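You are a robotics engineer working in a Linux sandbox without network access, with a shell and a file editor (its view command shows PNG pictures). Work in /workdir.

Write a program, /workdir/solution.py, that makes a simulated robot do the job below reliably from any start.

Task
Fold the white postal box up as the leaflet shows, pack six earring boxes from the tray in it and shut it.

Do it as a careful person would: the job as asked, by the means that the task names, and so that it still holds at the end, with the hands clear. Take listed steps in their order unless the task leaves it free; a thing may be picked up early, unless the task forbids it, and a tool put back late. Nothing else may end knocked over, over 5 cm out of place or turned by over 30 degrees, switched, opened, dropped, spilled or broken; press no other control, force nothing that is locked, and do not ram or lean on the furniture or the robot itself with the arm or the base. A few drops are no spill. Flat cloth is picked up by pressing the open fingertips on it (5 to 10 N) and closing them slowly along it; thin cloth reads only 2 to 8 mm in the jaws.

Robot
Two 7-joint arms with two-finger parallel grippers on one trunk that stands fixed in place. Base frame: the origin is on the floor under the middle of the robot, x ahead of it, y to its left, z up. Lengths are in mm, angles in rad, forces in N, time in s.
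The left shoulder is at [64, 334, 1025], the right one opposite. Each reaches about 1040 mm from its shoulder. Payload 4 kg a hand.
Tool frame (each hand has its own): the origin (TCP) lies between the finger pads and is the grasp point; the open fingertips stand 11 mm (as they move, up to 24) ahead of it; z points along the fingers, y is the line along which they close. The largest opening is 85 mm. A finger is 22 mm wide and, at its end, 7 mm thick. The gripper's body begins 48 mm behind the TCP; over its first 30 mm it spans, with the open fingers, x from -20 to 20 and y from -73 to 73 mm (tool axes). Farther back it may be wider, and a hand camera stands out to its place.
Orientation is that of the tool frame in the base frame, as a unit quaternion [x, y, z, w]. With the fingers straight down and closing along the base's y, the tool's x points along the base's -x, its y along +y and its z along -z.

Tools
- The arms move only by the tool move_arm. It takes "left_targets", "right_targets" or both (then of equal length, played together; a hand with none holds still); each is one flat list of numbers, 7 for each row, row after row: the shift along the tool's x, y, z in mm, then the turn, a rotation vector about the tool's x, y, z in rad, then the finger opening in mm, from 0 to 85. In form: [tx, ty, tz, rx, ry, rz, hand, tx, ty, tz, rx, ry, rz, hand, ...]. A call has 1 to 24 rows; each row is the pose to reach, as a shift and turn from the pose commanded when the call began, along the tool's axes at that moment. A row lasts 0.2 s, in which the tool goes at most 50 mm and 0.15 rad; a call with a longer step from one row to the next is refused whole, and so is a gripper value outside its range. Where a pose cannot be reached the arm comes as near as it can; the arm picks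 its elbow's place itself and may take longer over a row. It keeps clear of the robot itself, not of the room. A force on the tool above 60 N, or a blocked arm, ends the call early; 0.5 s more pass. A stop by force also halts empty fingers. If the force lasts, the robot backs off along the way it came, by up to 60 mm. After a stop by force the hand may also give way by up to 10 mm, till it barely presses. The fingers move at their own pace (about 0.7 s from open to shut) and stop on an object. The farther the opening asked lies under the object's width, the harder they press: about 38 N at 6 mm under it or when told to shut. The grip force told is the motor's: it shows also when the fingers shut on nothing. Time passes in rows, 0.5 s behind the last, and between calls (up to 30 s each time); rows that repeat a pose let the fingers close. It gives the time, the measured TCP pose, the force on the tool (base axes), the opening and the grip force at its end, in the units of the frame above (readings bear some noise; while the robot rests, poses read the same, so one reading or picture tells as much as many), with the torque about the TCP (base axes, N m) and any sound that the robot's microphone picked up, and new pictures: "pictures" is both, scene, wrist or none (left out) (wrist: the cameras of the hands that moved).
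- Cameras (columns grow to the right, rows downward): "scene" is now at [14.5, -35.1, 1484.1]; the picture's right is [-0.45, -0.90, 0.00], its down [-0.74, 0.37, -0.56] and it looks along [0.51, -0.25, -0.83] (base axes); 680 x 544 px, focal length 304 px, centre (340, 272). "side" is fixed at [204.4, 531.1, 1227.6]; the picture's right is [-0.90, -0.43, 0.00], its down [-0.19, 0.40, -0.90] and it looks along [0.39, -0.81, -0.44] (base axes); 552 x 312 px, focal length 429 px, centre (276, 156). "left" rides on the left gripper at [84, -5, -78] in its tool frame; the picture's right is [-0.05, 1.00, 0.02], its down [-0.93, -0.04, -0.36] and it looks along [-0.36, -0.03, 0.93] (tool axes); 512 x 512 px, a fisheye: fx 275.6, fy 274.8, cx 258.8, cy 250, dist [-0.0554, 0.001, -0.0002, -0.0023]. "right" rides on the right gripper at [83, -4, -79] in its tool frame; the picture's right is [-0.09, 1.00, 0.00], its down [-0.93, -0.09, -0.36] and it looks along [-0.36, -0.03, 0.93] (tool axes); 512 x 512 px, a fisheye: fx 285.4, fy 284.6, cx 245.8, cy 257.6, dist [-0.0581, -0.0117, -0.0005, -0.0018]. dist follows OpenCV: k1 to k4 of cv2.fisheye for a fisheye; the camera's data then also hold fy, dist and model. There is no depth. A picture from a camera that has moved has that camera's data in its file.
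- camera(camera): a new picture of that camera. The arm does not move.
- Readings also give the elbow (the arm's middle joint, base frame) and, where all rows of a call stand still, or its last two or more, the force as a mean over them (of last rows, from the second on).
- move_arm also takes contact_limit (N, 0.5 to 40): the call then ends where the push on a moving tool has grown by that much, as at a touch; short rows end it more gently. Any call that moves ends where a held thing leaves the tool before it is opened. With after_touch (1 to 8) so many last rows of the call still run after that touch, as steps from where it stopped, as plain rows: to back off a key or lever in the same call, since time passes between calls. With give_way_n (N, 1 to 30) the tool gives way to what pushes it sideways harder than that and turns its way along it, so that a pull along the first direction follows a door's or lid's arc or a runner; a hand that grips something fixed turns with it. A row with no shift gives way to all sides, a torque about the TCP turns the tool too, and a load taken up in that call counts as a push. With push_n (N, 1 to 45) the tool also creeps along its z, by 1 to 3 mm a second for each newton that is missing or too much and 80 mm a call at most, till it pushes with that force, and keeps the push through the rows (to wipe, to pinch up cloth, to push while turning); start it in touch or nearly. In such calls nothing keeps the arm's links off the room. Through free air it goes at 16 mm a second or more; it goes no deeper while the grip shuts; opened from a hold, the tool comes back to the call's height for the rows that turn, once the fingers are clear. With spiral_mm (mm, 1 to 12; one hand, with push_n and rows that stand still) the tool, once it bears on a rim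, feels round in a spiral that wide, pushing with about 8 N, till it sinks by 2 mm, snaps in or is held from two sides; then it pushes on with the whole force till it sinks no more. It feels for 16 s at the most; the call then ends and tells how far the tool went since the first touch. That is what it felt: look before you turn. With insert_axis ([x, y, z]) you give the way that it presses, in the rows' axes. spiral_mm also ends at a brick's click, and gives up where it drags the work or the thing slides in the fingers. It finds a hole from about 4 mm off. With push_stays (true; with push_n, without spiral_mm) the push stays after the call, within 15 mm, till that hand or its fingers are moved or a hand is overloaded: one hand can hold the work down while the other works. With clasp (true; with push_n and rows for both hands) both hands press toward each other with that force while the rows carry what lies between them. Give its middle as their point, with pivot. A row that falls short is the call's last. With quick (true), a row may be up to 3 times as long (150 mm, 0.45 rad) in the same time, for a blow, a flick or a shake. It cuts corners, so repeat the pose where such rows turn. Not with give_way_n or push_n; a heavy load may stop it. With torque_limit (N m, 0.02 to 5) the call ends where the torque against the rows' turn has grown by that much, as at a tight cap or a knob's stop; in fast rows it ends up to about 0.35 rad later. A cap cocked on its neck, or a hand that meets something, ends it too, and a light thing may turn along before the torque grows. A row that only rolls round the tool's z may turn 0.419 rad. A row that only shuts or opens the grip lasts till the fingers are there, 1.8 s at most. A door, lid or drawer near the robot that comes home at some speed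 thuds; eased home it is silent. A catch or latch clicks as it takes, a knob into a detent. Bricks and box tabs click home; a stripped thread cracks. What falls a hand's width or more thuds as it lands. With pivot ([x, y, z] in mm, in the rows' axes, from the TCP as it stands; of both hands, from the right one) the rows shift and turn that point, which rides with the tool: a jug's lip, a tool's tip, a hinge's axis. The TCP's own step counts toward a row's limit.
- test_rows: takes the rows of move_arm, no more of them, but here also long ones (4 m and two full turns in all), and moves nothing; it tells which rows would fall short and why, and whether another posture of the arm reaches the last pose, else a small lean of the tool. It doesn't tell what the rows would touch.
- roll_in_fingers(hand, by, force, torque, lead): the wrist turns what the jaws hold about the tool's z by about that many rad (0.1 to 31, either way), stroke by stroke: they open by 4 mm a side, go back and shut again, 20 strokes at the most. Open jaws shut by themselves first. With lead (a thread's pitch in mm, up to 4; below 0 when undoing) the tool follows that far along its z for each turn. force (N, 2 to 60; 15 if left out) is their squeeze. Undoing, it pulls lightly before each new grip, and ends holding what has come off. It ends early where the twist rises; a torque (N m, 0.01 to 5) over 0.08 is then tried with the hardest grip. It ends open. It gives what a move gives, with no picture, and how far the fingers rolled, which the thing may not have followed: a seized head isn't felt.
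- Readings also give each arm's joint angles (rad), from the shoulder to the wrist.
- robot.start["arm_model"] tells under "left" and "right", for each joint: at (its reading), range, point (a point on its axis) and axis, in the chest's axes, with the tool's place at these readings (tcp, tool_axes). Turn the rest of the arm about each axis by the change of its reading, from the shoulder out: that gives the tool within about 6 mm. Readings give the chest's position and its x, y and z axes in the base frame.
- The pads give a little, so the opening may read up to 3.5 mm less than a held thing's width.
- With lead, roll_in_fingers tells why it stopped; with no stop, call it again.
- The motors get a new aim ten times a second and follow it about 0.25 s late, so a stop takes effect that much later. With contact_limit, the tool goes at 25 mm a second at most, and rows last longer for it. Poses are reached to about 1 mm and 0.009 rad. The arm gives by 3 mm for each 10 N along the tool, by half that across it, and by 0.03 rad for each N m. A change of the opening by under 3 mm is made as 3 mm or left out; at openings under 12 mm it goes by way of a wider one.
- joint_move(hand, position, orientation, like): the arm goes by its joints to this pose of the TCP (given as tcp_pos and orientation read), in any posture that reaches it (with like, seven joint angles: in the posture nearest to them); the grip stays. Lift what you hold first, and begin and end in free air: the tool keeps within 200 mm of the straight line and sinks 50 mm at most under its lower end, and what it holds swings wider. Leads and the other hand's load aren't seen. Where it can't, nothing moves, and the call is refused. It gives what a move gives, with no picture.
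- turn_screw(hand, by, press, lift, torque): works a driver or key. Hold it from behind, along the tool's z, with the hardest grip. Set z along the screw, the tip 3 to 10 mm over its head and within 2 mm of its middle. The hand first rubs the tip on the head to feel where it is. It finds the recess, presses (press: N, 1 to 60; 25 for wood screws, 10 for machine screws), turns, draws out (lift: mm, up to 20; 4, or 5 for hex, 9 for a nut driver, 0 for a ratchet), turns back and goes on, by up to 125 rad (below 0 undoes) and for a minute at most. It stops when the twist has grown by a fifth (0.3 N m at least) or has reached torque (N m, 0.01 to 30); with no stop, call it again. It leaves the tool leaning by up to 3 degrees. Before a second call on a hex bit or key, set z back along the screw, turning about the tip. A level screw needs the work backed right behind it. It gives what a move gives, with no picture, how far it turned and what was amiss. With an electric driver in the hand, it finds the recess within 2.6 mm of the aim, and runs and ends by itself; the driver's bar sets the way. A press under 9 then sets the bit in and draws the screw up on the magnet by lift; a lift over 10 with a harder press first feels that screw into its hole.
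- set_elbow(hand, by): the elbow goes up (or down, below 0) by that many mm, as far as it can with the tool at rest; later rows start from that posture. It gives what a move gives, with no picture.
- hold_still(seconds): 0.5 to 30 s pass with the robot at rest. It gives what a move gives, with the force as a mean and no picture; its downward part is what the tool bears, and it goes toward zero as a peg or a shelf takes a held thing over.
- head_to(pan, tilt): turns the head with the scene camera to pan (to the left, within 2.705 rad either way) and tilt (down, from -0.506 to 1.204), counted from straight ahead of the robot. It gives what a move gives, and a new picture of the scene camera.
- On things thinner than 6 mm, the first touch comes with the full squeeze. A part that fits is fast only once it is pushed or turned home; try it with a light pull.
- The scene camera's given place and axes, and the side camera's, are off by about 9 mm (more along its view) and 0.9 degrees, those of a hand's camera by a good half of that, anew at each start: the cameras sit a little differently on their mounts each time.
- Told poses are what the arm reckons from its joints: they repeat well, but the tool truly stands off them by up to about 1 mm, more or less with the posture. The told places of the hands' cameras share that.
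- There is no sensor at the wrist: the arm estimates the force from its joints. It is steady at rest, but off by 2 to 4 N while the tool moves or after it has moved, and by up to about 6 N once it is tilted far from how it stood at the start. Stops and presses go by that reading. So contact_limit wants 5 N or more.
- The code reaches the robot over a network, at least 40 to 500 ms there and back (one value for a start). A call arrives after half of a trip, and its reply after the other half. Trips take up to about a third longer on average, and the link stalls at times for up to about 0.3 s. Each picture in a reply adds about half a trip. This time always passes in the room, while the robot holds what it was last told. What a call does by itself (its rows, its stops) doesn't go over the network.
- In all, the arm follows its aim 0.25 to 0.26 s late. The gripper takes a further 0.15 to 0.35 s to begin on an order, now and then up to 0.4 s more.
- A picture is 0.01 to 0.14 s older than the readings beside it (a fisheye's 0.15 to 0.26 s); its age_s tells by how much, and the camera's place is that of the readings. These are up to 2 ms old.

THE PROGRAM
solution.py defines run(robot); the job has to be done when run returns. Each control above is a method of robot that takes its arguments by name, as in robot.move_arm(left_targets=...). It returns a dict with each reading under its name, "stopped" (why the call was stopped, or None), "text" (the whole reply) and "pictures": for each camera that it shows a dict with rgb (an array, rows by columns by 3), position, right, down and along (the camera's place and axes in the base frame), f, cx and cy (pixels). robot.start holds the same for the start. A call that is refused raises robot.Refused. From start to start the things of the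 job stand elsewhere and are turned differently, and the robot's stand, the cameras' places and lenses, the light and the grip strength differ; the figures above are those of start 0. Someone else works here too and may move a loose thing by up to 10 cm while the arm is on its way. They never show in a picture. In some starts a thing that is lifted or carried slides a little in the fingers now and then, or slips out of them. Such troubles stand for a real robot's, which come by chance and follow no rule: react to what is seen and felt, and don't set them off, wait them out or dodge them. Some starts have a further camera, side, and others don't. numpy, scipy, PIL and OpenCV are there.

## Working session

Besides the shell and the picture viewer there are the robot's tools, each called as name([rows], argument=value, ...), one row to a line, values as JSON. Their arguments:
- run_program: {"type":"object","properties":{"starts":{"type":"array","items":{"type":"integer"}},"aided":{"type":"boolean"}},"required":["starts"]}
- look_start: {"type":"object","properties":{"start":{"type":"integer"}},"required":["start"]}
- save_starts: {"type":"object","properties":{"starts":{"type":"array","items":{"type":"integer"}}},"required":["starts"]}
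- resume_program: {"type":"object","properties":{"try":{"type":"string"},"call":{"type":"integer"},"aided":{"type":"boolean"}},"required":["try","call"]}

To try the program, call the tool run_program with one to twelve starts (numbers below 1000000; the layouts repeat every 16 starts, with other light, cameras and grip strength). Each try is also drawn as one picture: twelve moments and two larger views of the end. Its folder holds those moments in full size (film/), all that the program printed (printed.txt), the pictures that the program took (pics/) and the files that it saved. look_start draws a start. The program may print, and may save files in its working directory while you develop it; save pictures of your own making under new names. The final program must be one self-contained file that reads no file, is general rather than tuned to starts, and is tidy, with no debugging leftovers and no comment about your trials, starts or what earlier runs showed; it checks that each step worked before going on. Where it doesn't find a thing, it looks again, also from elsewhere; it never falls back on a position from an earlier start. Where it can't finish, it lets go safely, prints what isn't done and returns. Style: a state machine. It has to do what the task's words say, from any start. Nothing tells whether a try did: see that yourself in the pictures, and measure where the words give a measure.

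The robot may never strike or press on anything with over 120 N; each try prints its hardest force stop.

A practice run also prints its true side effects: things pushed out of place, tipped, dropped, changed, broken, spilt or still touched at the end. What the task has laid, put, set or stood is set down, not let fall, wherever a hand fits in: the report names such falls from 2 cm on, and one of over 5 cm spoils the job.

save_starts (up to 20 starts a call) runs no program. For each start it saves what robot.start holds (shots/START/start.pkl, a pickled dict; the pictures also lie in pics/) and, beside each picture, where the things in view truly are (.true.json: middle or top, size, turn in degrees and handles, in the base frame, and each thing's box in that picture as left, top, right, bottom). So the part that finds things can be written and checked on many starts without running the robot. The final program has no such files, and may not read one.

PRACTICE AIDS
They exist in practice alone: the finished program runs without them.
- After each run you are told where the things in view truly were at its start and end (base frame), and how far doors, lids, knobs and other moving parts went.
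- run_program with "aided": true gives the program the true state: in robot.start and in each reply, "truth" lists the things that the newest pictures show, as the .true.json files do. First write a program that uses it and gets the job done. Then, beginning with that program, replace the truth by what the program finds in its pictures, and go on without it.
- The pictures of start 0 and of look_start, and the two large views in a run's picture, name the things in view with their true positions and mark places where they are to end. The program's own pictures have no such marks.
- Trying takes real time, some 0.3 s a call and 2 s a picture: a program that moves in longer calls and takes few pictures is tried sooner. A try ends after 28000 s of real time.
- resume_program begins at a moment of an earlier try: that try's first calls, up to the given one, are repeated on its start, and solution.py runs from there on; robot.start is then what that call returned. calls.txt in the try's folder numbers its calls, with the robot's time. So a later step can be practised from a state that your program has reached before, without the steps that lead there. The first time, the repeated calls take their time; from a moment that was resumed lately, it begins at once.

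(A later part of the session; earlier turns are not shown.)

```bash
cd /workdir/dev; sed -n 420,800p p5_job.py
```

```text
            rgb, seen = view.from_above(z, square(self.box.at(MIDDLE, 0), 60, 2))
            self.whites[view.name] = np.median(tint(rgb)[seen], 0)
        self.note('calibrated', share=share)
        return 'fold_first_side'

    def fold_first_side(self):
        self.map_table()
        place = [self.box[name] for name in PLACE]
        self.first = min(HANDS, key=lambda side: self.table.crowding(place, SIDES[side].spots()).max()
                         + min(self.side_strain(side, hand) for hand in HANDS) - self.box[side + ' side'])
        self.fold_side(self.first)
        return 'fold_second_side'

    def fold_second_side(self):
        self.make_room(FRONT.spots()[:6] + SIDES[OTHER[self.first]].spots())
        self.fold_side(OTHER[self.first])
        return 'fold_front_ears'

    def fold_front_ears(self):
        self.make_room(FRONT.spots()[:6])
        self.aside('right')
        self.hold('left', (50, 0), 0)
        for side in HANDS:
            self.fold_ear('right', side, 'front')
            self.right_side('right', side)
        self.check_ears('right', 'front')
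        return 'raise_front'

    def raise_front(self):
        self.make_room(FRONT.spots()[:6])
        self.aside('right')
        self.hold('left', (50, 0), 0)
        self.lift('right', FRONT)
        way = [(75, 78.5, 2, -10), (88, 62, 2), (88, 62, 2), (70, 78.5, 0, -20), (45, 78.5, -15, -10)]
        self.arms.move('right', self.against('right', FRONT, [FRONT.behind(*point) for point in way]), step=7)
        self.note('front', 'right')
        self.expect({'front': 42})
        self.inspect('right', {'front': (0, 70), 'inner': (0, 60), **both('side', (70, 105))}, (-70, 0))
        self.require('front', 28, 100)
        return 'roll_front'

    def roll_front(self):
        """One finger backs the front wall while the other draws the inner wall over the ears and down."""
        arms, hand = self.arms, 'right'

        def between(outer, inner):
            (d, w), span = np.mean([outer, inner], 0), np.subtract(outer, inner)
            return self.pose(hand, (-69 - d, 0, w), -90, (bearing(span), 0), np.linalg.norm(span))

        def rolled(front, top, inner, tilt, r=27, press=0, gap=None):
            point = front_chain(front, top, inner, r, CARD / 2 - press)
            if 180 - front - top - inner > tilt:
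                point = point + 7 * toward(-tilt)
            return between(point + (gap or (2.5 - point[0]) / cos(tilt)) * toward(-tilt), point)

        self.aside(hand)
        self.hold('left', (50, 0), 0)
        if self.failures[self.state]:
            for side in HANDS:
                self.right_side(hand, side)
        self.reach(hand, rolled(self.box['front'], self.box['top'], self.box['inner'], 30, 36, -14, 38))
        way = [rolled(60, 6, 4, 30, 30, 0, 38), rolled(78, 10, 6, 30, gap=38), rolled(91, 14, 8, 30, gap=38),
               rolled(91, 40, 10, 30, 27, 2, 38), rolled(91, 65, 10, 25, 27, 2, 38), rolled(91, 90, 12, 20, 27, 2)]
        arms.move(hand, np.repeat(way, 5, axis=0), step=5)
        self.note('half rolled', hand)
        if arms.give(hand)[2] > 7:
            raise Trouble('the inner wall is caught')
        way = [rolled(91, 91, 35, 15, 27, 2), rolled(91, 95, 50, 5, 30, 1)]
        way += [between((outer, 3), (inner, 3)) for outer, inner in ((2.5, -24.5), (2, -17), (2, -12), (1.5, -7.5))]
        arms.move(hand, np.repeat(way, 5, axis=0), step=5)
        arms.grip(hand, 0)
        self.note('rolled', hand)
        if not 7 < arms.gap(hand) < 14:
            raise Trouble('the inner wall has not come over')
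        arms.grip(hand, 30)
        self.expect({'front': 90, 'top': 90, 'inner': 90, 'left front ear': 90, 'right front ear': 90})
        return 'lock_front'

    def lock_front(self):
        """Press the rolled wall down till both its tabs have clicked into the floor."""
        arms, hand = self.arms, 'right'
        self.rise('left')
        for v in (0, 50, -50):
            self.reach(hand, self.pose(hand, (-64, v, 50), -90), height=70)
            arms.move(hand, self.pose(hand, (-64, v, 29), -90), step=2)
            self.note('locked', hand, clicks=arms.clicks)
            if arms.clicks >= 2:
                break
        self.inspect(hand, {'front': (40, 100)}, (-30, 0))
        self.require('front', 78, 100)
        if arms.clicks < 2:
            raise Trouble('the tabs have not clicked home')
        self.expect({'front': 90})
        return 'fold_back_ears'

    def fold_back_ears(self):
        self.make_room(LID_SPOTS)
        self.aside('left')
        self.hold('right', (-25, 0), 180)
        for side in HANDS:
            self.fold_ear('left', side, 'back')
        self.check_ears('left', 'back')
        return 'raise_back'

    def raise_back(self):
        """The right hand tilts the box, so that the left gets under the lid's end and folds the back wall up by it."""
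        arms, most = self.arms, 30

        def tilted(point, tilt):
            return turn(Z, tilt)[:2, :2] @ np.add(point, (70.5, 0)) + (-70.5, tilt / 8)

        def holding(tilt):
            u, w = tilted((-66, 12), tilt)
            return self.pose('right', (u, 0, w), -90, (-tilt, 0))

        def under(tilt, back, lean, off=0):
            end = tilted(np.add((69, CARD / 2), 195 * toward(back) + CARD / 2 * toward(back - 90)), tilt)
            return self.corner('left', end - 16 * toward(90 - lean) + off * toward(-lean), lean, 40)

        self.make_room(LID_SPOTS)
        self.pinch(*FRONT_GRIP)
        back = max(0, self.box['back'])
        most = max(0, most - back)
        self.reach('left', under(most, back, 30, 30))
        arms.move('right', [holding(tilt) for tilt in np.linspace(0, most, 6)], swing=3)
        arms.move('left', under(most, back, 30, 4), step=10)
        self.note('tilted', 'right', 'left')
        shares = np.linspace(0.125, 1, 8)
        arms.together({'right': [holding(most * (1 - k)) for k in shares],
                       'left': [under(most * (1 - k), back + (46 - back) * k, 30 - 8 * k) for k in shares]}, swing=2.3)
        self.note('level', 'right', 'left')
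        arms.move('left', [under(0, angle, 20) for angle in (55, 65, 75, 85, 95, 103)], step=12)
        self.note('back top', 'right', 'left')
        arms.wait(2)
        arms.move('left', [under(0, angle, 20) for angle in (90, 75, 60, 45, 38)] + [under(0, 38, 20, 20)], step=20)
        arms.grip('right', 34)
        self.expect({'back': 42})
        self.inspect_lid('left', {'lid': (-5, 30)})
        self.require('back', 30, 70)
        return 'fold_far_wing'

    def fold_far_wing(self):
        self.fold_wing('right')
        return 'fold_near_wing'

    def fold_near_wing(self):
        self.fold_wing('left')
        return 'fold_tuck'

    def fold_tuck(self):
        """Bend the lid's flap square only, so that it keeps the spring that holds the lid shut."""
        def holding(lowered, tuck, gap=0, off=0):
            box = self.box.changed({'back': self.box['back'] - lowered, 'tuck': tuck})
            angle = box['back'] + box['lid'] + max(tuck, 15)
            return self.pose('left', box.local(box.point('tuck', 241 + off, 0)), -90, (90 - angle, 0), gap)

        self.set_upright()
        self.make_room(LID_SPOTS)
        self.aside('right')
        arms, tuck = self.arms, self.box['tuck']
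        self.reach('left', holding(0, tuck, 40, 45), look=True)
        arms.move('left', holding(0, tuck, 40), step=15)
        arms.grip('left', 0)
        self.note('tuck held', 'left')
        if arms.gap('left') < CARD / 3:
            raise Trouble('the flap is not between the fingers')
        arms.move('left', [holding(18 * k, tuck + (92 - tuck) * k) for k in np.linspace(0.1, 1, 10)], swing=4)
        self.note('tuck top', 'left')
        arms.wait(10)
        arms.move('left', [holding(18 * k, 55 + 37 * k) for k in (0.75, 0.5, 0.25, 0)], swing=4)
        arms.grip('left', 30)
        self.expect({'tuck': 55})
        self.inspect_lid('left', {'tuck': (0, 100)})
        self.require('tuck', 42, 90)
        return 'pick_case'

    def pick_case(self):
        """Count the packed cases; while some are missing, take up one that lies astray or one from the tray."""
        arms, hand = self.arms, 'right'
        self.set_upright()
        view = self.inspect(hand, {})
        cases = self.cases_in(view, self.box.at(0, 0), 130)
        inside = [case for case in cases if self.in_box(case)]
        berths = np.array([self.box.at(*berth[:2])[:2] for berth in BERTHS])
        wanted = [case for case in inside if np.linalg.norm(berths - case[:2], axis=1).min() > 8]
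        free = [berth for berth, at in zip(BERTHS, berths) if clearance(at[None], inside) > -10]
        self.note('count', inside=[np.r_[self.box.local([*c[:2], 0])[:2], wrap(c[2] - self.box['yaw'], 45)].round().tolist() for c in inside])
        if len(inside) > self.packed:
            self.packed = len(inside)
            self.failures.clear()
        if not free:
            return 'shut_lid'
        if not wanted:
            view, cases = self.find_source()
            wanted = cases
        grip = self.easiest(view, wanted, cases)
        others = [case for case in cases + inside if np.linalg.norm(case[:2] - grip[:2]) > 1]
        self.berth = max(free, key=lambda berth: min(21, clearance(self.box.at(*berth[:2])[None, :2], others)))
        top = self.box['z'] + TRAY_FLOOR + CASE_HEIGHT
        self.reach(hand, np.r_[grip[:2], top + 45, grip[2], 0, 0, CASE_SIDE + 11])
        case, misfit = fit_case(self.view(hand), self.whites[hand], top, grip, others)
        self.note('case', grip=grip, case=case, misfit=misfit)
        if misfit > 0.3 or np.linalg.norm(case[:2] - grip[:2]) > 8:
            raise Trouble('the earring box has moved')
        grip += np.r_[case[:2] - grip[:2], wrap(case[2] - grip[2], 45)] / 2
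        arms.settle(hand, np.r_[grip[:2], top + 6, grip[2], 0, 0, CASE_SIDE + 11])
        ground = arms.touch_down(hand, self.box['z'] - 5)
        self.note('ground', hand)
        if ground > top - 5:
            raise Trouble('the fingers do not get beside the earring box')
        arms.move(hand, changed(arms.aim[hand], z=ground + 1.5))
        arms.grip(hand, CASE_SIDE - 3.5)
        self.note('gripped', hand, force=arms.reply['right_grip_force'])
        if not self.holds_case():
            raise Trouble('the earring box is not between the fingers')
        self.taken = arms.aim[hand], 1.5 + max(0, ground - self.box['z'] - TRAY_FLOOR)
        return 'place_case'

    def find_source(self):
        """A view of the cases that are still to be packed, and their places."""
        for pan, tilt in ((None, None), *HEAD_VIEWS):
            if pan is not None:
                self.aside(*HANDS)
                self.robot.head_to(pan=pan, tilt=tilt)
                cases = [case for case in self.cases_in(self.view('scene'), self.box.at(-150, 0), 400) if not self.in_box(case)]
                self.source = min(cases, key=lambda case: np.abs(cases - case)[:, :2].sum(), default=None)
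            if self.source is not None:
                view = self.look_down('right', np.r_[self.source[:2], self.box['z']], 290)
                cases = [case for case in self.cases_in(view, self.source, 170) if not self.in_box(case)]
                if cases:
                    self.source = np.mean(cases, 0)
                    return view, cases
        raise Trouble('no earring box is in sight')

    def place_case(self):
        arms, hand = self.arms, 'right'

        def above():
            return self.pose(hand, (*self.berth[:2], CARRY + self.taken[1]), self.berth[2], gap=arms.aim[hand][6])

        arms.move(hand, changed(arms.aim[hand], z=above()[2]), step=15)
        arms.move(hand, above(), step=30)
        self.note('carried', hand, force=arms.reply['right_grip_force'])
        if not self.holds_case():
            raise Trouble('the earring box has slipped out')
        self.confirm(hand)
        arms.settle(hand, above())
        self.set_down(above())
        return 'pick_case'

    def shut_lid(self):
        """The left hand swings the lid over while the right holds the box, then guides the flap in behind the front wall."""
        arms, on_lid = self.arms, self.on_lid

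        def holding(v, gap, off=0):
            return self.pose('right', (-22 - off * sin(45), v, 29 + off * cos(45)), 0, (-45, 0), gap)

        def at_tuck(*points):
            return [self.corner('right', np.array(point), -3, 50) for point in points]

        self.make_room(LID_SPOTS)
        self.inspect_lid('right', {'lid': (-5, 80)})
        v = min((91.5, -91.5), key=lambda v: arms.strain('right', holding(v, 0)))
        self.reach('right', holding(v, 25, 60), look=True)
        arms.move('right', holding(v, 25), step=15)
        arms.grip('right', 0)
        self.note('side held', 'right')
        if not 0.3 * CARD < arms.gap('right') < 2 * CARD:
            raise Trouble('the wall is not between the fingers')
        arms.shift('right', -3 * Z)
        back, rise = self.box['back'], self.box.lid_rise()
        behind = on_lid(back, rise, 122, 20, 20)
        self.reach('left', behind + np.r_[20 * toward(self.box['yaw']), np.zeros(5)])
        way = [(65, 110, 112, 25), (90, 80, 110), (90, 60, 100), (90, 42, 98)]
        arms.move('left', [behind] + [on_lid(*point) for point in way if point[1] < rise], step=8)
        self.note('half', 'left', 'right')
        arms.grip('right', 20)
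        arms.glide({'right': holding(v, 20, 70)})
        arms.move('right', at_tuck((-130, 90), (-100, 56)), step=20)
        for u in (-55.5, -53, -50.5):
            arms.move('left', on_lid(90, 19), step=5)
            self.note('low', 'left', 'right')
            arms.move('right', at_tuck((-80, 56), (-72, 52), (-65, 47), (u, 43.5)), step=4)
            self.note('pushed', 'left', 'right')
            arms.move('left', [on_lid(90, rise) for rise in (13, 9, 5)], step=3)
            self.note('in', 'left', 'right')
            if arms.give('left')[2] < 6.5:
                break
        else:
            raise Trouble('the flap does not go in')
        arms.move('right', at_tuck((-85, 50)), step=5)
        arms.move('left', [on_lid(90, 0), on_lid(90, 0, off=-1)], step=3)
        self.note('shut', 'left', 'right')
        self.expect(SHUT)
        return 'check_lid'

    def check_lid(self):
        """See that the lid stays down with the hands clear; press it home once more if it is just ajar."""
        self.aside(*HANDS)
        self.arms.wait(10)
        if self.cases_show():
            raise Trouble('the lid has sprung open')
        self.inspect('right', {'lid': (30, 100)}, (0, -60))
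        rise = self.box.lid_rise()
        if rise < 6:
            return 'done'
        if rise < 15:
            self.reach('left', self.on_lid(90, 25), look=True)
            self.arms.move('left', self.on_lid(90, 0, off=-1), step=3)
        raise Trouble(f'the lid stands open by {rise:.0f} degrees')

    def let_go(self):
        """Put down what is held, and draw both hands back."""
        arms = self.arms
        if self.taken and self.holds_case():
            self.set_down(self.taken[0])
        self.taken = None
        for hand in sorted(HANDS, key=arms.gap, reverse=True):
            arms.aim[hand] = arms.measured(hand)
            if self.box and arms.aim[hand][2] < self.clear() - 5:
                if arms.reply[hand + '_grip_force'] > 5 and arms.gap(hand) > 1:
                    arms.grip(hand, min(85, arms.gap(hand) + 15))
                arms.shift(hand, -50 * arms.tool(hand)[1][:, 2], step=10)
        arms.aside(*HANDS, z=self.clear() if self.box else 0)

    def recover(self):
        """Find the box anew, and go back to the step that failed."""
        self.let_go()
        shutting = self.failed in ('shut_lid', 'check_lid')
        shapes = self.box.stances()
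        if shutting:
            shapes = [self.box.changed(shape) for shape in (SPRUNG if self.cases_show() else [SHUT])]
        free = {**PLACE, **{name: 4 for name in ('front', 'back', 'lid') if 0 < shapes[0][name] < 80}}
        self.find_box(shapes, self.box['yaw'] + np.arange(-48, 49, 4), free, 0.35)
        if shutting:
            return 'check_lid' if self.box.lid_rise() < 15 else 'shut_lid'
        if self.failed == 'lock_front' and self.box['front'] < 78:
            self.expect({'top': 50, 'inner': 50})
            return 'roll_front'
        return 'pick_case' if self.failed == 'place_case' else self.failed

    def note(self, *a, **k):
        pass

    def run(self):
        while self.state != 'done':
            self.note('STATE', name=self.state)
            try:
                self.state = getattr(self, self.state)()
            except (Trouble, self.robot.Refused) as trouble:
                print(f'{self.state}: {trouble}')
                self.note('TROUBLE', text=str(trouble))
                if self.state != 'recover':
                    self.failed = self.state
                self.failures[self.failed] += 1
                if self.failures[self.failed] == TRIES:
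                    return self.give_up()
                self.state = 'recover' if self.table else 'find_blank'
        self.note('STATE', name=self.state)
        print('The box is folded, packed with six earring boxes and shut.')

    def give_up(self):
        try:
            self.let_go()
        except (Trouble, self.robot.Refused) as trouble:
            print(f'The hands may not be clear: {trouble}')
        left = STEPS[STEPS.index(self.failed):]
        print(f'Not done: {", ".join(left).replace("_", " ")}. {self.packed} of six earring boxes are packed.')


def run(robot):
    Job(robot).run()
```

```bash
cd /workdir/dev; cat p2_vision.py p3_search.py; cat d_wrap.py; cat build.py
```

```text
# ---------------------------------------------------------------- seeing

CELL = 4.
GRID = np.stack(np.meshgrid(np.arange(-100, 1100, CELL), np.arange(-760, 760, CELL), indexing='ij'), -1)


def cells(points):
    return (np.asarray(points)[..., :2] - GRID[0, 0]) / CELL


class View:
    """One picture with its camera. mount is the camera's own error: a shift (mm) and a turn (degrees)."""

    def __init__(self, picture, name, mount=None, hands=()):
        self.name, self.data, self.hands = name, picture, hands
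        self.rgb = np.asarray(picture['rgb'], np.float32)
        self.told = np.array(picture['position'], float)
        self.axes = Rotation.from_matrix(np.array([picture['right'], picture['down'], picture['along']]).T).as_matrix()
        self.remount(np.zeros(6) if mount is None else mount)
        self.smooth = cv2.GaussianBlur(self.rgb, (0, 0), 0.7)

    def remount(self, mount):
        self.mount = np.array(mount, float)
        self.eye = self.told + self.axes @ self.mount[:3]
        self.R = self.axes @ turn(self.mount[3:], 1.)

    def project(self, points):
        d, c = (np.asarray(points, float) - self.eye) @ self.R, self.data
        r = np.hypot(d[..., 0], d[..., 1]) + 1e-9
        angle = np.arctan2(r, d[..., 2])
        if 'dist' in c:
            bent = angle * np.polyval(list(c['dist'])[::-1] + [1.], angle ** 2)
        else:
            bent = np.tan(np.minimum(angle, 1.3))
        bent = np.where(angle > 1.25, 9., bent) / r
        return np.stack([c['cx'] + c['f'] * bent * d[..., 0], c['cy'] + c.get('fy', c['f']) * bent * d[..., 1]], -1)

    def covers(self, pixels, margin=6):
        h, w, _ = self.rgb.shape
        inside = (pixels > margin).all(-1) & (pixels < (w - margin, h - margin)).all(-1)
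        if 'dist' in self.data:
            inside &= np.linalg.norm(pixels - (self.data['cx'], self.data['cy']), axis=-1) < 1.0 * self.data['f'] - margin
        return inside

    def unhidden(self, points):
        """Which points no hand or arm hides."""
        clear = np.ones(points.shape[:-1], bool)
        way = points - self.eye
        for middle, R, half in self.hands:
            e, d = (self.eye - middle) @ R, way @ R
            d = np.where(np.abs(d) < 1e-9, 1e-9, d)
            a, b = (-half - e) / d, (half - e) / d
            enter, leave = np.minimum(a, b).max(-1), np.maximum(a, b).min(-1)
            clear &= ~((enter < leave) & (enter > 0) & (enter < 1))
        return clear

    def sample(self, image, pixels):
        pixels = pixels.astype(np.float32)
        return cv2.remap(image, pixels[..., 0], pixels[..., 1], cv2.INTER_LINEAR, borderMode=cv2.BORDER_REPLICATE)

    def from_above(self, z, grid=GRID):
        """The colours of the level z at the grid's points, and which of these the camera sees."""
        points = np.dstack([grid, np.full(grid.shape[:2], z)])
        pixels = self.project(points)
        return self.sample(self.rgb, pixels), self.covers(pixels) & self.unhidden(points)


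def hand_solids(tcp, R, gap, elbow=None):
    """Boxes (middle, axes, half sizes) that enclose a hand and, given its elbow, its arm."""
    tip = finger_reach(gap)
    parts = [((0, 0, -110), (42, 48, 62)), ((0, 0, -70), (22, 76, 30))]
    for s in (1, -1):
        parts += [((0, s * (gap / 2 + 7), tip - 20), (13, 9, 22)),
                  ((0, s * (gap / 2 + 16), tip - 52), (22, 28, 20))]
    if elbow is not None:
        parts += [((65, 0, -105), (50, 52, 38)), ((0, 0, -260), (55, 55, 110))]
    solids = [(tcp + R @ middle, R, np.array(half, float)) for middle, half in parts]
    if elbow is not None:
        wrist = tcp - 310 * R[:, 2]
        along = unit(np.array(elbow) - wrist)
        across = unit(np.cross(along, [0.1, 0.2, 1.]))
        solids.append(((wrist + elbow) / 2, np.array([across, np.cross(along, across), along]).T, np.array([60, 60, 220.])))
    return solids


def finger_reach(gap):
    """How far the finger ends stand ahead of the TCP."""
    return math.sqrt(57.5 ** 2 - (gap / 2 - 5.5) ** 2) - 33.


def visible_edges(box, view):
    """Outline points that the view should show with the table or a dark cut edge beyond them."""
    found = []
    for name, (R, t) in box.frames().items():
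        points, normals, cut = SAMPLES[name]
        facing = (view.eye - t) @ R[:, 2]
        flat = np.c_[points + CARD / 2 * normals * ~cut[:, None], np.full(len(points), math.copysign(CARD / 2, facing))]
        P, N = flat @ R.T + t, np.c_[normals, np.zeros(len(points))] @ R.T
        sight = (view.eye - P) / np.linalg.norm(view.eye - P, axis=1, keepdims=True)
        edge_shows = cut & ((sight * N).sum(1) > 0.45)
        out = N - edge_shows[:, None] * np.sign(facing) * R[:, 2]
        pixels = view.project(P)
        before = box.hits(view.eye, P - 2.5 * out)
        beyond = box.hits(view.eye, P + np.where(cut, 2.5, 1)[:, None] * N, skip=name)
        good = view.covers(pixels) & view.unhidden(P - 3 * out) & view.unhidden(P + 3 * out)
        good &= (before > 0.99) & np.isfinite(before)
        good &= np.where(edge_shows, beyond > 0.99, np.isinf(beyond) & (np.abs(sight @ R[:, 2]) > 0.25))
        along = view.project(P + np.cross(R[:, 2], N)) - pixels
        across = along[:, ::-1] * (1, -1) / (np.linalg.norm(along, axis=1, keepdims=True) + 1e-9)
        across *= np.sign(((view.project(P + out) - pixels) * across).sum(1, keepdims=True))
        if good.any():
            found.append((name, flat[good], pixels[good], across[good]))
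    return found


def find_edges(view, pixels, across, span):
    """Where, within span pixels across the expected edge, white card gives way to something darker or browner; and whether it does."""
    steps = np.arange(-span - 3, span + 3.01, 0.5)
    lines, along = pixels[:, None] + steps[None, :, None] * across[:, None], across[:, None, ::-1] * (1, -1)
    rgb = np.mean([view.sample(view.smooth, lines + k * along) for k in (-2, 0, 2)], 0)
    light, warm = rgb.min(2), np.log((rgb[..., 0] + 10) / (rgb[..., 2] + 10))
    dims = (light[:, :-4] - light[:, 4:]) / np.maximum(light.max(1, keepdims=True), 80)
    fall = (np.maximum(dims, 0) + 0.8 * (warm[:, 4:] - warm[:, :-4]))[:, 3:-3]
    steps = steps[5:-5]
    best = np.argmax(fall[:, 1:-1] * (1 - 0.4 * (steps[1:-1] / span) ** 2), 1) + 1
    rows = np.arange(len(best))
    a, b, c = fall[rows, best - 1], fall[rows, best], fall[rows, best + 1]
    shift = steps[best] + 0.25 * (a - c) / np.minimum(a - 2 * b + c, -1e-6)
    real = (b >= a) & (b >= c) & (b > 0.1)
    return pixels + np.where(real, shift, 0)[:, None] * across, real


def fit_box(box, views, free, spans=(8, 4, 2.5), remount=False):
    """Move the free values (name: how far they may be off) till the outline lies on the pictures' edges.

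    Gives the box and the share of its outline that was found, among the edges that run the worst way.
    With remount the cameras' mounts move too.
    """
    names = list(free)
    cameras = sorted({view.name for view in views}) if remount else []
    loose = np.array([free[n] for n in names] + [5, 5, 5, 0.6, 0.6, 0.6] * len(cameras), float)
    prior = np.array([box[n] for n in names] + [0.] * 6 * len(cameras))
    x = np.r_[prior[:len(names)], [v for c in cameras for v in next(w for w in views if w.name == c).mount]]

    def apply(x):
        for view in views if remount else ():
            at = len(names) + 6 * cameras.index(view.name)
            view.remount(x[at:at + 6])
        return box.changed(dict(zip(names, x)))

    def misses(x):
        frames = apply(x).frames()
        return np.concatenate([((view.project(flat @ frames[name][0].T + frames[name][1]) - seen) * across).sum(1)
                               for view, name, flat, seen, across in matches])

    for span in spans:
        matches, expected, now = [], np.zeros((2, 2)), apply(x)
        for view in views:
            for name, flat, pixels, across in visible_edges(now, view):
                seen, real = find_edges(view, pixels, across, span)
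                matches.append((view, name, flat[real], seen[real], across[real]))
                expected += across.T @ across
        if sum(len(m[2]) for m in matches) < 8:
            return box, 0.
        for step in range(4):
            miss = misses(x)
            if step % 2 == 0:
                slope = np.array([(misses(x + 0.01 * e) - miss) / 0.01 for e in np.eye(len(x))]).T
            weight = 1 / (1 + (miss / (span / 4)) ** 2) ** 2
            x = x - np.linalg.solve(slope.T @ (weight[:, None] * slope) + np.diag(4 / loose ** 2),
                                    slope.T @ (weight * miss) + 4 * (x - prior) / loose ** 2)
    across = np.vstack([match[4] for match in matches])[np.abs(misses(x)) < 0.6 * span]
    few = 5 * np.eye(2)
    return apply(x), float(linalg.eigvalsh(across.T @ across + few * len(across) / expected.trace(), expected + few)[0])


def tint(rgb):
    """Colour without brightness, so that shadows don't show."""
    red, green, blue = np.moveaxis(np.log(cv2.GaussianBlur(rgb, (0, 0), 0.6) + 3), -1, 0)
    return np.dstack([red - blue, green - (red + blue) / 2])


def cast(points, eye, z):
    """Where the points appear on the level z."""
    return (eye + (points - eye) * ((eye[2] - z) / np.maximum(eye[2] - points[..., 2:], 20)))[..., :2]


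def square(middle, reach, cell=1):
    return np.moveaxis(np.mgrid[-reach:reach:cell, -reach:reach:cell], 0, -1) + middle[:2]


def paint(grid, polygons):
    """A slightly blurred picture of these polygons (corners, value from 0 to 1) on a grid of 1 mm."""
    image = np.zeros(3 * np.array(grid.shape[:2]), np.uint8)
    for corners, value in polygons:
        cv2.fillPoly(image, [np.round(48 * (corners - grid[0, 0])[:, ::-1] + 16).astype(np.int32)], 255 * value, shift=4)
    image = cv2.resize(image, grid.shape[1::-1], interpolation=cv2.INTER_AREA)
    return cv2.GaussianBlur(image.astype(np.float32) / 255, (0, 0), 1.2)


def white_faces(box, eye, grid):
    """The box's white faces as they appear against the table; its cut edges are brown."""
    faces, edges = [], []
    for name, (R, t) in box.frames().items():
        up = np.sign((eye - t) @ R[:, 2]) * CARD / 2 * R[:, 2]
        faces.append(PANELS[name][3] @ R[:, :2].T + t + up)
        points, normals, cut = SAMPLES[name]
        P, N = points[cut] @ R[:, :2].T + t, normals[cut] @ R[:, :2].T
        along = 2.5 * np.cross(N, R[:, 2])
        pieces = np.stack([along + up, along - up, -along - up, -along + up], 1) + (P + 0.05 * N)[:, None]
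        edges.append(pieces[((eye - P) * N).sum(1) > 0])
    edges = np.vstack(edges)
    edges = edges[box.hits(eye, edges.mean(1)) > 0.995]
    return paint(grid, [(cast(face, eye, box['z']), 1) for face in faces] + [(e, 0.3) for e in cast(edges, eye, box['z'])])


def read_creases(box, view, table, creases):
    """Gives the box with each of these creases (name: least and most angle) as the picture shows it."""
    grid = square(box.at(60, 0), 280)
    rgb, seen = view.from_above(box['z'], grid)
    colour, faces = tint(rgb), white_faces(box, view.eye, grid)
    card = seen & (faces > 0.9)
    off_white = np.linalg.norm(colour - np.median(colour[card], 0), axis=2)
    bright = rgb[..., 2] > 0.65 * np.median(rgb[card, 2])
    near = seen & (faces < 0.1) & ndimage.maximum_filter(faces > 0.9, 41)
    white = np.clip(1.1 - 1.2 * off_white / np.median(off_white[near]), 0, 1)
    least_miss = np.where(table.inland(grid) > 5, -1, -0.3 * bright)  # beyond the table, other things may be white too

    def misfit(guess):
        return (np.maximum(white_faces(guess, view.eye, grid) - white, least_miss) ** 2)[seen].sum()

    for step, reach in ((5, 360), (2, 10), (1, 2)):
        for name, (least, most) in creases.items():
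            angles = np.arange(max(least, box[name] - reach), min(most, box[name] + reach) + 0.1, step)
            box = min([box] + [box.changed({name: angle}) for angle in angles], key=misfit)
    read_creases.misfit = misfit  # dev
    read_creases.debug = white * seen, white_faces(box, view.eye, grid)  # dev
    return box


def silhouette(box, eye):
    """The cells of the table that the box hides from the eye."""
    mask = np.zeros(GRID.shape[:2], np.uint8)
    for name, (R, t) in box.frames().items():
        corners = cast(PANELS[name][3] @ R[:, :2].T + t, eye, box['z'])
        cv2.fillPoly(mask, [np.round(16 * cells(corners)[:, ::-1]).astype(np.int32)], 1, shift=4)
    return mask > 0


def slopes(image, blur):
    return np.dstack(np.gradient(cv2.GaussianBlur(image.astype(np.float32), (0, 0), blur)))


def search_box(box, view, yaws):
    """Look all over the table for the box's outline at these turns; gives the box there and how well it matches."""
    rgb, seen = view.from_above(box['z'])
    edges = slopes(np.log(rgb.min(2) + 10), 1.2) * seen[..., None]
    edges /= np.linalg.norm(edges, axis=2, keepdims=True) + 0.04
    best, found = -1., box
    for yaw in yaws:
        shape = slopes(silhouette(box.changed({'yaw': yaw}), view.eye), 1.)
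        left, top, width, height = cv2.boundingRect(shape.any(2).astype(np.uint8))
        match = cv2.matchTemplate(edges, shape[top:top + height, left:left + width], cv2.TM_CCORR)
        _, score, _, (column, row) = cv2.minMaxLoc(match / np.linalg.norm(shape, axis=2).sum())
        if score > best:
            best = score
            found = box.changed({'x': box['x'] + CELL * (row - top), 'y': box['y'] + CELL * (column - left), 'yaw': yaw})
    return found, best



HANDY = (450, -50, 90)
OVERHANG = -1000


class Table:
    """The table's front edge, and how far each spot is from the things that stand on it."""

    def __init__(self, view, box):
        rgb, seen = view.from_above(box['z'])
        red, green, blue = np.log(cv2.GaussianBlur(rgb, (0, 0), 0.7) + 8).transpose(2, 0, 1)
        colour = np.dstack([red - green, blue - green, 0.3 * green])
        from_box = CELL * ndimage.distance_transform_edt(~silhouette(box, view.eye))
        around = seen & (from_box > 10) & (from_box < 60)
        bare = around & (np.linalg.norm(colour - np.median(colour[around], 0), axis=2) < 0.08)
        x, y = ((GRID - box.at(0, 0)[:2]) / 300).transpose(2, 0, 1)
        terms = np.dstack([np.ones_like(x), x, y, x * x, x * y, y * y])
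        for reach in (120, 240, 400):
            A = terms[bare]
            shading = terms @ np.linalg.solve(A.T @ A + np.diag([0, 5, 5, 50, 50, 50]), A.T @ colour[bare])
            bare = (np.linalg.norm(colour - shading, axis=2) < 0.085) & (from_box < reach)
            bare = ndimage.binary_propagation(around & bare, mask=ndimage.binary_opening(bare, iterations=2))
        columns = np.flatnonzero(bare.sum(0) > 25)
        front = GRID[bare[:, columns].argmax(0), columns]
        lines = [np.polyfit((a[1], b[1]), (a[0], b[0]), 1) for a in front[::4] for b in front[::4] if b[1] - a[1] > 100]
        if not lines:
            raise Trouble('the table is not in sight')
        self.edge = max(lines, key=lambda line: (np.abs(np.polyval(line, front[:, 1]) - front[:, 0]) < 6).sum())
        things = ndimage.binary_opening(~bare & (from_box > 9) & (self.inland(GRID) > 15), np.ones((3, 3)))
        self.space = CELL * (ndimage.distance_transform_edt(~things) - ndimage.distance_transform_edt(things))

    def inland(self, points):
        return points[..., 0] - np.polyval(self.edge, points[..., 1])

    def room(self, points):
        return ndimage.map_coordinates(self.space, np.moveaxis(cells(points), -1, 0), order=1, mode='nearest')

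    def crowding(self, places, spots):
        """For each place (x, y, yaw) of the box, how much its spots (u, v, room, way to the edge) lack."""
        places, spots = np.asarray(places, float)[..., None, :], np.asarray(spots, float)
        at = (places[..., 0] + 1j * places[..., 1]
              + (spots[:, 0] + 1j * spots[:, 1]) * np.exp(1j * np.radians(places[..., 2])))
        points = np.stack([at.real, at.imag], -1)
        return np.maximum(0, np.maximum(spots[:, 2] - self.room(points), spots[:, 3] - self.inland(points)))

    def cost(self, places, spots):
        """Low where the box has room and lies handy: before the robot, with its lid to the left."""
        return (self.crowding(places, spots) ** 2).sum(-1) + ((np.subtract(places, HANDY) / (8, 20, 1.5)) ** 2).sum(-1)

    def best_place(self, spots):
        places = np.mgrid[400:600:5, -260:140:5, 65:116:5].reshape(3, -1).T
        return places[np.argmin(np.concatenate([self.cost(part, spots) for part in np.array_split(places, 20)]))]

    def way(self, start, goal, spots, steps=16):
        """Places along which the box can slide from start to goal clear of everything."""
        def strain(middle):
            places = np.vstack([start, middle.reshape(-1, 3), goal])
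            passed = np.vstack([places[1:-1], (places[1:] + places[:-1]) / 2])
            return np.r_[(np.diff(places, axis=0) * (1, 1, 3)).ravel(), self.crowding(passed, spots).ravel()]

        middle = optimize.least_squares(strain, np.linspace(start, goal, steps + 1)[1:-1].ravel(), max_nfev=40).x
        return np.vstack([start, middle.reshape(-1, 3), goal])



# ================= development wrapper
import zlib, pickle, time as _time, traceback
np.set_printoptions(suppress=True, precision=1, linewidth=250)
SHORT = {'front wall': 'front', 'wall top': 'top', 'inner wall': 'inner', 'back wall': 'back', 'lid flap': 'tuck', 'left lid wing': 'left wing', 'right lid wing': 'right wing'}
ABBR = lambda k: k if ' ' not in k else ''.join(w[0] for w in k.split())
def log(*a):
    with open('log.txt', 'a') as f: print(*a, file=f)
def fmt(v):
    if isinstance(v, (float, np.floating)): return f'{v:.2f}' if abs(v) < 2 else f'{v:.1f}'
    if isinstance(v, dict): return '{' + ' '.join(f'{ABBR(k)}={fmt(x)}' for k, x in v.items()) + '}'
    return str(v)
class Counting:
    def __init__(s, robot): s.r, s.n = robot, 0
    def __getattr__(s, name):
        f = getattr(s.r, name)
        if name in ('start', 'Refused'): return f
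        def call(**k):
            s.n += 1
            r = f(**k)
            extra = [l[:170] for l in r['text'].split('\n') if not l.startswith(('time', 'left_', 'right_', 'chest', 'head', 'left joints', 'right joints', 'picture', 'Picture')) and 'changed by as much' not in l and 'stops so far' not in l and name != 'camera']
            if extra: log(f'  #{s.n} note:', extra)
            return r
        return call
def true_box(reply):
    T = {}
    for t in reply.get('truth', []):
        if t['name'] == 'white postal box': T.update(x=t['centre'][0], y=t['centre'][1], z=t['foot_top_z'][0], yaw=t['yaw'] + 90, tip=t['tilt'])
        elif 'now' in t and t['name'].startswith('white'): T[SHORT.get(t['name'][17:], t['name'][17:])] = t['now']
    return T
class DevJob(Job):
    def __init__(s, robot):
        super().__init__(Counting(robot))
        s.seen = {}
    def view(s, camera):
        v = super().view(camera)
        if KEEP:
            pic = dict(v.data); pic['rgb'] = cv2.imencode('.png', np.asarray(pic['rgb']))[1]
            with open('views.pkl', 'ab') as f:
                pickle.dump(dict(n=s.robot.n, name=camera, pic=pic, hands=v.hands, mount=v.mount, box=s.box and s.box.values, truth=s.arms.reply.get('truth'), state=getattr(s, 'state', '')), f)
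        return v
    def note(s, tag, *hands, **k):
        A = s.arms
        t = f'#{s.robot.n} t={A.reply["time"]:.0f} {tag} ' + ' '.join(f'{a}={fmt(b)}' for a, b in k.items())
        for h in hands:
            t += f' | {h[0]} {s.box.local(A.measured(h)[:3])} e={A.give(h)} f={A.force(h)} g={A.gap(h)}'
        T = true_box(A.reply)
        if 'x' in T and s.box and not hands:
            c = s.box.point('floor', 0, 0)
            t += f' ERR {c[0] - T["x"]:.1f},{c[1] - T["y"]:.1f},{wrap(s.box["yaw"] - T["yaw"]):.1f}'
        new = {a: b for a, b in T.items() if abs(b - s.seen.get(a, 0)) > 0.9}
        s.seen.update(new)
        log(t + (' || ' + fmt(new) if new else ''))
        if tag == 'TROUBLE':
            log('   at', [(f.name, f.lineno) for f in traceback.extract_tb(__import__('sys').exc_info()[2])][1:])
            s.nt = getattr(s, 'nt', 0) + 1
            if s.nt > MAXT: raise SystemExit
        if tag in PEEK: s.view(PEEK[tag]); s.note('peek')
        if tag == 'STATE':
            with open('states.txt', 'a') as f:
                print(s.robot.n, k['name'], pickle.dumps({a: (b.values if isinstance(b, Box) else b) for a, b in vars(s).items() if a not in ('robot', 'arms', 'seen', 'table')} | {'edge': s.table and s.table.edge, 'space': s.table and zlib.compress(pickle.dumps(s.table.space.astype(np.int16)))} | {'aim': A.aim, 'clicks': A.clicks}).hex(), file=f)
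            if k['name'] == STOP: raise SystemExit
def run(robot):
    job = DevJob(robot)
    try:
        if RESUME:
            rec = RESUME[min(RESUME, key=lambda t: abs(t - robot.start['time']))]; job.robot.n = rec[2]
            d = pickle.loads(bytes.fromhex(rec[1]))
            job.arms.aim = d.pop('aim'); job.box = Box(**d.pop('box'))
            job.table = Table.__new__(Table); job.table.edge = d.pop('edge'); sp = d.pop('space'); job.table.space = sp and pickle.loads(zlib.decompress(sp)).astype(float)
            d.pop('table', None); job.arms.clicks = d.pop('clicks', 0)
            vars(job).update(d)
            job.state = rec[0]; job.run()
        else:
            job.run()
    except SystemExit:
        pass
    except Exception:
        log('FAIL', traceback.format_exc().strip().split('\n')[-1], [(f.name, f.lineno) for f in traceback.extract_tb(__import__('sys').exc_info()[2])][2:])
#!/usr/bin/env python3
"""build.py [--stop STATE] [--resume RUN STATE [k]] [--final] [--nokeep]"""
import sys, re, os
os.chdir('/workdir/dev')
a=sys.argv[1:]
src=''.join(open(f).read() for f in sorted(os.listdir('.')) if re.match(r'p\d_.*\.py$',f))
if '--final' in a:
    src=re.sub(r"    def note\(self.*\n        pass\n\n","",src)
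    src=re.sub(r"(?m)^ *self\.note\(.*\n","",src)
    src=re.sub(r"(?m)^.*# dev$\n","",src)
else:
    stop=a[a.index('--stop')+1] if '--stop' in a else None
    res={}
    for i in [i for i,x in enumerate(a) if x=='--resume']:
        run,state=a[i+1],a[i+2]
        k=int(a[i+3]) if len(a)>i+3 and a[i+3].isdigit() else 0
        l=[l.split() for l in open(f'../runs/{run}/states.txt') if l.split()[1]==state][k]
        t=[int(re.search(r't=(\d+)',x)[1]) for x in open(f'../runs/{run}/log.txt') if x.startswith(f'#{l[0]} t=')][0]
        res[t]=(state,l[2],int(l[0])); print(run,'resume at call',l[0])
    src+=f'\nSTOP={stop!r}\nRESUME={res!r}\nMAXT={a[a.index("--maxt")+1] if "--maxt" in a else 99}\nPEEK={dict(x.split(":") for x in a[a.index("--peek")+1].split(",")) if "--peek" in a else {}}\nKEEP={"--nokeep" not in a}\n'+open('d_wrap.py').read()
open('../solution.py','w').write(src)
compile(src,'solution.py','exec')
```

```bash
cd /workdir; ls runs | tail -20; cd dev; cat lg.sh sv.py ed.py t5.py; R=$(ls ../runs | grep 052 | grep -E '23$|_23'); echo $R; grep -nE 'count|case|ground|gripped|carried|down|TROUBLE' ../runs/$R/log.txt | cut -c1-260 | head -50
```

```text
048_start8
049_start6
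050_start6
051_start0
051_start10
051_start11
051_start12
051_start13
051_start15
051_start2
051_start6
051_start9
052_start12
052_start17
052_start20
052_start21
052_start23
052_start30
052_start35
052_start40
#!/bin/bash
# lg.sh RUNPREFIX [grep pattern] [width] [from call] [to call]
cd /workdir/runs
for d in $(ls -d $1 $1_* 2>/dev/null | sort -V); do echo "== $d"; awk -v a=${4:-0} -v b=${5:-99999} '{if (match($0,/#[0-9]+/)) n=substr($0,RSTART+1,RLENGTH-1)+0; if (n>=a && n<=b) print}' $d/log.txt | grep -E "${2:-.}" | sed -E 's/ t=[0-9]+//; s/\.0\b//g; s/\[ +/[/g; s/ +/ /g; s/\. /  /g; s/\.\]/]/g; s/ +/ /g' | cut -c1-${3:-170}; done
"""sv.py RUN n n n ... [RUN n ...] : draw the views at these call numbers (believed angles, pose fitted); -r raw; -s small"""
import sys
exec(open('/workdir/dev/devlib.py').read())
a=[x for x in sys.argv[1:] if not x.startswith('-')]
ims=[]; count=sum(x.isdigit() for x in a)
for x in a:
    if not x.isdigit():
        V=views(x)
        if not count: print(' '.join(f"{d['n']}{d['name'][0]}" for d in V))
        continue
    d=min(V,key=lambda d:abs(d['n']-int(x)))
    s=1.5 if count<3 and '-s' not in sys.argv else 1
    if '-r' in sys.argv:
        im=cv2.resize(d['view'].rgb.astype(np.uint8),None,fx=s,fy=s); im=im[::-1,::-1] if 'dist' in d['pic'] else im
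    else:
        box=Box(**d['box'])
        b,sh=fit_box(box,[d['view']],dict(x=20,y=20,yaw=5))
        print(d['n'],round(sh,2),[float(round(b[k]-box[k],1)) for k in('x','y','yaw')])
        im=draw(b,d['view'],s)
    if d['name']=='scene' and '-f' not in sys.argv:
        c=(d['view'].project(Box(**d['box']).at(70,0,60))*s).astype(int); r=int(110*s)
        im=cv2.resize(im[max(0,c[1]-r):c[1]+r,max(0,c[0]-r):c[0]+r],(int(512*s),)*2,interpolation=cv2.INTER_CUBIC)
    ims.append(im)
if ims: save(ims)
def rep(f,*pairs):
    s=open(f).read()
    for a,b in zip(pairs[::2],pairs[1::2]):
        assert s.count(a)==1,(f,s.count(a),a)
        s=s.replace(a,b)
    open(f,'w').write(s)
def cut(f,a,b,new):
    s=open(f).read(); i=s.index(a); j=s.index(b,i+1) if b else len(s)
    open(f,'w').write(s[:i]+new+s[j:])
import sys
exec(open('/workdir/dev/devlib.py').read())
for run in sys.argv[1:]:
  V=views(run); S=states(run)[-1][2]
  for d in V:
    if d['state']=='pick_case':
        box=Box(**d['box']); v=d['view']
        E=np.array([[*t['centre'][:2],t['yaw']] for t in d['truth'] if t['name']=='earring box'])
        C=find_cases(v,S['whites'][v.name],box['z']+20,square(box.at(-100,0),300)); err=[]
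        for c in C:
            e=E[np.linalg.norm(E[:,:2]-c[:2],axis=1).argmin()]; err.append([np.linalg.norm(c[:2]-e[:2]),abs(wrap(c[2]-e[2],45))])
        print(d['n'],v.name[0],round(v.eye[2]-box['z']),len(E),len(C),np.max(err,0).round(1) if C else '',find_cases.debug)
052_start23
111:#351 t=767 STATE name=pick_case ERR -1.3,0.8,-0.6
113:#355 t=777 count inside=[] ERR -1.8,-0.6,-0.8
114:#366 t=795 case grip=[ 529.4 -316.1  -63.9] case=[ 528.2 -314.6   25.2] misfit=0.11 ERR -1.8,-0.6,-0.8
115:#372 t=801 ground  | r [-271.   -47.8    5.3] e=[0.3 0.1 2.9] f=[ 0.5 -0.6  7.3] g=50.3
116:#374 t=803 gripped force=13.3 | r [-270.9  -47.     7.4] e=[-0.5  0.3  0.5] f=[2.1 0.1 2. ] g=38.9
117:#374 t=803 STATE name=place_case ERR -1.8,-0.6,-0.8
118:#376 t=808 carried force=12.6 | r [29.3 51.2 46.8] e=[-1.1  0.5 -1.1] f=[ 1.  -0.8  1.7] g=38.9
120:#383 t=815 down  | r [28.8 49.4  6.1] e=[0.1 0.1 3. ] f=[ 0.3 -2.1  7.1] g=38.9
121:#386 t=818 STATE name=pick_case ERR -1.9,0.7,-0.6
123:#390 t=824 count inside=[[28.0, 50.0, 1.0]] ERR -2.1,-0.9,-0.6
124:#398 t=833 case grip=[ 598.1 -315.7    5.6] case=[ 596.  -316.     6.8] misfit=0.12 ERR -2.1,-0.9,-0.6
125:#402 t=838 ground  | r [-259.1 -112.7    4.1] e=[ 0.1 -0.   2.9] f=[-2.6 -1.2  6.6] g=50.3
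126:#404 t=840 gripped force=13.9 | r [-258.8 -112.4    5.8] e=[-0.1  0.3  0.1] f=[-0.1 -0.6  1. ] g=38.9
127:#404 t=840 STATE name=place_case ERR -2.1,-0.9,-0.6
128:#406 t=844 carried force=13.4 | r [ 29.6 -51.1  43.9] e=[ 1.2  0.4 -2.8] f=[ 1.3 -0.8  2.5] g=38.9
130:#413 t=852 down  | r [ 29.5 -50.9   4.4] e=[0.1 0.2 3. ] f=[-0.3 -1.4  6.9] g=38.9
131:#416 t=855 STATE name=pick_case ERR -1.9,1.2,-0.6
133:#420 t=861 count inside=[[28.0, 50.0, 1.0], [29.0, -52.0, 0.0]] ERR -2.3,-0.8,-0.6
134:#428 t=873 case grip=[ 655.8 -299.5 -105.8] case=[ 656.  -298.3   75.1] misfit=0.09 ERR -2.3,-0.8,-0.6
135:#432 t=877 ground  | r [-230.3 -167.1    4.2] e=[ 0.1 -0.1  2.9] f=[ 0.5 -0.9  8. ] g=50.3
136:#434 t=880 gripped force=12.4 | r [-230.4 -167.2    5.9] e=[ 0.2 -0.2  0.1] f=[ 1.4 -0.8  3. ] g=39.2
137:#434 t=880 STATE name=place_case ERR -2.3,-0.8,-0.6
138:#436 t=884 carried force=12.1 | r [-15.9  49.   46.6] e=[ 1.  -0.1 -0.2] f=[ 1.8 -1.   0.8] g=39.2
140:#443 t=891 down  | r [-15.8  49.9   4.8] e=[-0.1 -0.1  2.9] f=[-0.9 -0.4  8.9] g=39.2
141:#446 t=894 STATE name=pick_case ERR -2.2,-0.8,-0.5
143:#450 t=900 count inside=[[29.0, -51.0, -1.0], [-17.0, 50.0, 1.0], [28.0, 50.0, -0.0]] ERR -2.3,-0.8,-0.6
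144:#458 t=913 case grip=[ 684.2 -392.9  -98.8] case=[ 684.5 -390.    82.9] misfit=0.09 ERR -2.3,-0.8,-0.6
145:#462 t=918 ground  | r [-315.5 -214.6   10.6] e=[0.6 0.1 2.3] f=[ 1.2 -2.1  5.9] g=50.0
146:#464 t=920 gripped force=0.10 | r [-315.9 -213.7   11.3] e=[-0.3 -0.1 -0.9] f=[ 1.8 -0.1  0.9] g=35.9
147:#464 t=920 TROUBLE text=the earring box is not between the fingers ERR -2.3,-0.8,-0.6
148:   at [('pick_case', 1407)]
151:#469 t=927 STATE name=pick_case ERR -0.1,-0.3,-0.6
153:#472 t=933 count inside=[[30.0, -51.0, 0.0], [28.0, 51.0, -1.0], [-17.0, 51.0, 1.0]] ERR -1.3,-1.4,-0.8
154:#480 t=946 case grip=[ 670.8 -339.7  -97.3] case=[ 671.3 -337.2   81.2] misfit=0.10 ERR -1.3,-1.4,-0.8
155:#484 t=951 ground  | r [-265.1 -191.1    4.2] e=[ 0.2 -0.1  2.9] f=[-0.4 -0.4  5.5] g=50.3
156:#486 t=953 gripped force=12.8 | r [-265.  -190.7    6. ] e=[-0.2  0.1  0.2] f=[ 0.8 -0.1  0.6] g=38.9
157:#486 t=953 STATE name=place_case ERR -1.3,-1.4,-0.8
158:#488 t=956 carried force=12.3 | r [-15.7 -50.1  46.1] e=[ 0.2  0.3 -0.7] f=[2.1 0.1 2.1] g=38.9
160:#495 t=964 down  | r [-16. -50.   4.] e=[0.2 0.1 3. ] f=[ 1.2 -2.9  6.1] g=38.9
161:#498 t=967 STATE name=pick_case ERR -1.6,-2.6,-0.9
163:#502 t=973 count inside=[[29.0, -50.0, -0.0], [-19.0, -50.0, -0.0], [27.0, 51.0, 0.0], [-17.0, 51.0, 0.0]] ERR -1.1,-1.2,-0.8
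164:#510 t=982 case grip=[ 532.1 -394.9    0.4] case=[ 529.9 -395.1    1.4] misfit=0.10 ERR -1.1,-1.2,-0.8
165:#514 t=987 ground  | r [-348.4  -64.2    3.7] e=[-0.1  1.2  2.7] f=[-1.  -2.1  5.9] g=50.7
166:#516 t=989 gripped force=14.7 | r [-349.   -64.3    4.9] e=[-0.1  0.7 -0.4] f=[ 1.  -1.5 -1.2] g=41.4
167:#516 t=989 STATE name=place_case ERR -1.1,-1.2,-0.8
168:#518 t=993 carried force=16.7 | r [-21.5  -0.7  45.3] e=[ 1.   1.3 -1.2] f=[ 0.5 -2.1  1.3] g=42.5 || {x=562.0 y=133.0 yaw=78.0}
170:#520 t=994 TROUBLE text=the box has moved ERR -23.1,-173.2,0.2
171:   at [('place_case', 1438), ('confirm', 881)]
173:#523 t=1000 down  | r [-348.4  -64.5    5.3] e=[ 0.2 -0.1  2.9] f=[0.1 0.4 8.7] g=41.4
175:#531 t=1010 STATE name=pick_case ERR 2.5,5.8,-0.7
```

```bash
cd /workdir/dev; cat devlib.py; python sv.py 052_start23; python sv.py -r 052_start23 360 453 458 505 510 520
```

```text
import pickle, json, time
for f in ('p0_head','p1_model','p2_vision','p3_search','p3_t_cases'): exec(open(f'/workdir/dev/{f}.py').read())
np.set_printoptions(suppress=True, precision=2, linewidth=200)
def view_of(reply, name, mount=None):
    solids=[]
    for h in HANDS:
        solids+=hand_solids(np.array(reply[h+'_tcp_pos']),Rotation.from_quat(reply[h+'_orientation']).as_matrix(),reply[h+'_finger_gap'],None if h==name else reply[h+'_elbow'])
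    return View(reply['pictures'][name],name,mount,solids)
def draw(box, view, s=2, panels=None):
    im=cv2.resize(view.rgb.astype(np.uint8),None,fx=s,fy=s,interpolation=cv2.INTER_CUBIC)
    for name,flat,px,ac in visible_edges(box,view):
        seen,real=find_edges(view,px,ac,2.5)
        ok=real&(np.linalg.norm(seen-px,axis=1)<1.5)
        for p,r in zip(px,ok): cv2.circle(im,tuple(int(round((v+0.5)*s-0.5)) for v in p),1,(0,255,0) if r else (255,0,0),-1)
    return im[::-1,::-1] if 'dist' in view.data else im
def save(ims,path='/tmp/m.png',cols=3):
    h=max(i.shape[0] for i in ims);w=max(i.shape[1] for i in ims);cols=min(cols,len(ims))
    W=np.zeros((h*((len(ims)+cols-1)//cols),w*cols,3),np.uint8)
    for k,i in enumerate(ims): W[(k//cols)*h:(k//cols)*h+i.shape[0],(k%cols)*w:(k%cols)*w+i.shape[1]]=i
    cv2.imwrite(path,W[:,:,::-1])
import glob
def views(run):
    out=[]
    with open(f'/workdir/runs/{run}/views.pkl','rb') as f:
        while True:
            try: d=pickle.load(f)
            except EOFError: break
            d['pic']['rgb']=cv2.imdecode(d['pic']['rgb'],1)
            d['view']=View(d['pic'],d['name'],d['mount'],d['hands'])
            out.append(d)
    return out
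def states(run):
    return [(int(l.split()[0]),l.split()[1],pickle.loads(bytes.fromhex(l.split()[2]))) for l in open(f'/workdir/runs/{run}/states.txt')]
def survey(i):
    run=('041' if i<8 else '042')+f'_start{i}'
    V=views(run); S=states(run)[-1][2]
    for d in V: d['view'].remount(S['mounts'][d['name']])
    return V,Box(**S['box'])
SHORT = {'front wall': 'front', 'wall top': 'top', 'inner wall': 'inner', 'back wall': 'back', 'lid flap': 'tuck', 'left lid wing': 'left wing', 'right lid wing': 'right wing'}
def true_values(truth):
    T = {}
    for t in truth or []:
        if t['name'] == 'white postal box': T.update(x=t['centre'][0], y=t['centre'][1], yaw=t['yaw'] + 90)
        elif 'now' in t and t['name'].startswith('white'): T[SHORT.get(t['name'][17:], t['name'][17:])] = t['now']
    return T
5s 9l 12l 15l 23r 26r 29r 35s 38s 42r 63l 67s 71r 80r 85l 105r 109s 113l 146r 150s 154l 172r 177l 205r 209s 213r 221r 225r 247l 251s 255r 273l 277s 281r 301l 305s 309r 331l 335s 339l 351l 355r 359s 362r 366r 378r 390r 393r 398r 408r 420r 423r 428r 438r 450r 453r 458r 469s 472r 475r 480r 490r 502r 505r 510r 520r 531s 534r 537r 542r 551r 563r 566r 571r 581r 593r 597s 601r 606s 609s 612s 616r 621s 624s 627s 631r 636s 639s 642s 646r 651s 654s 657s 661r
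```

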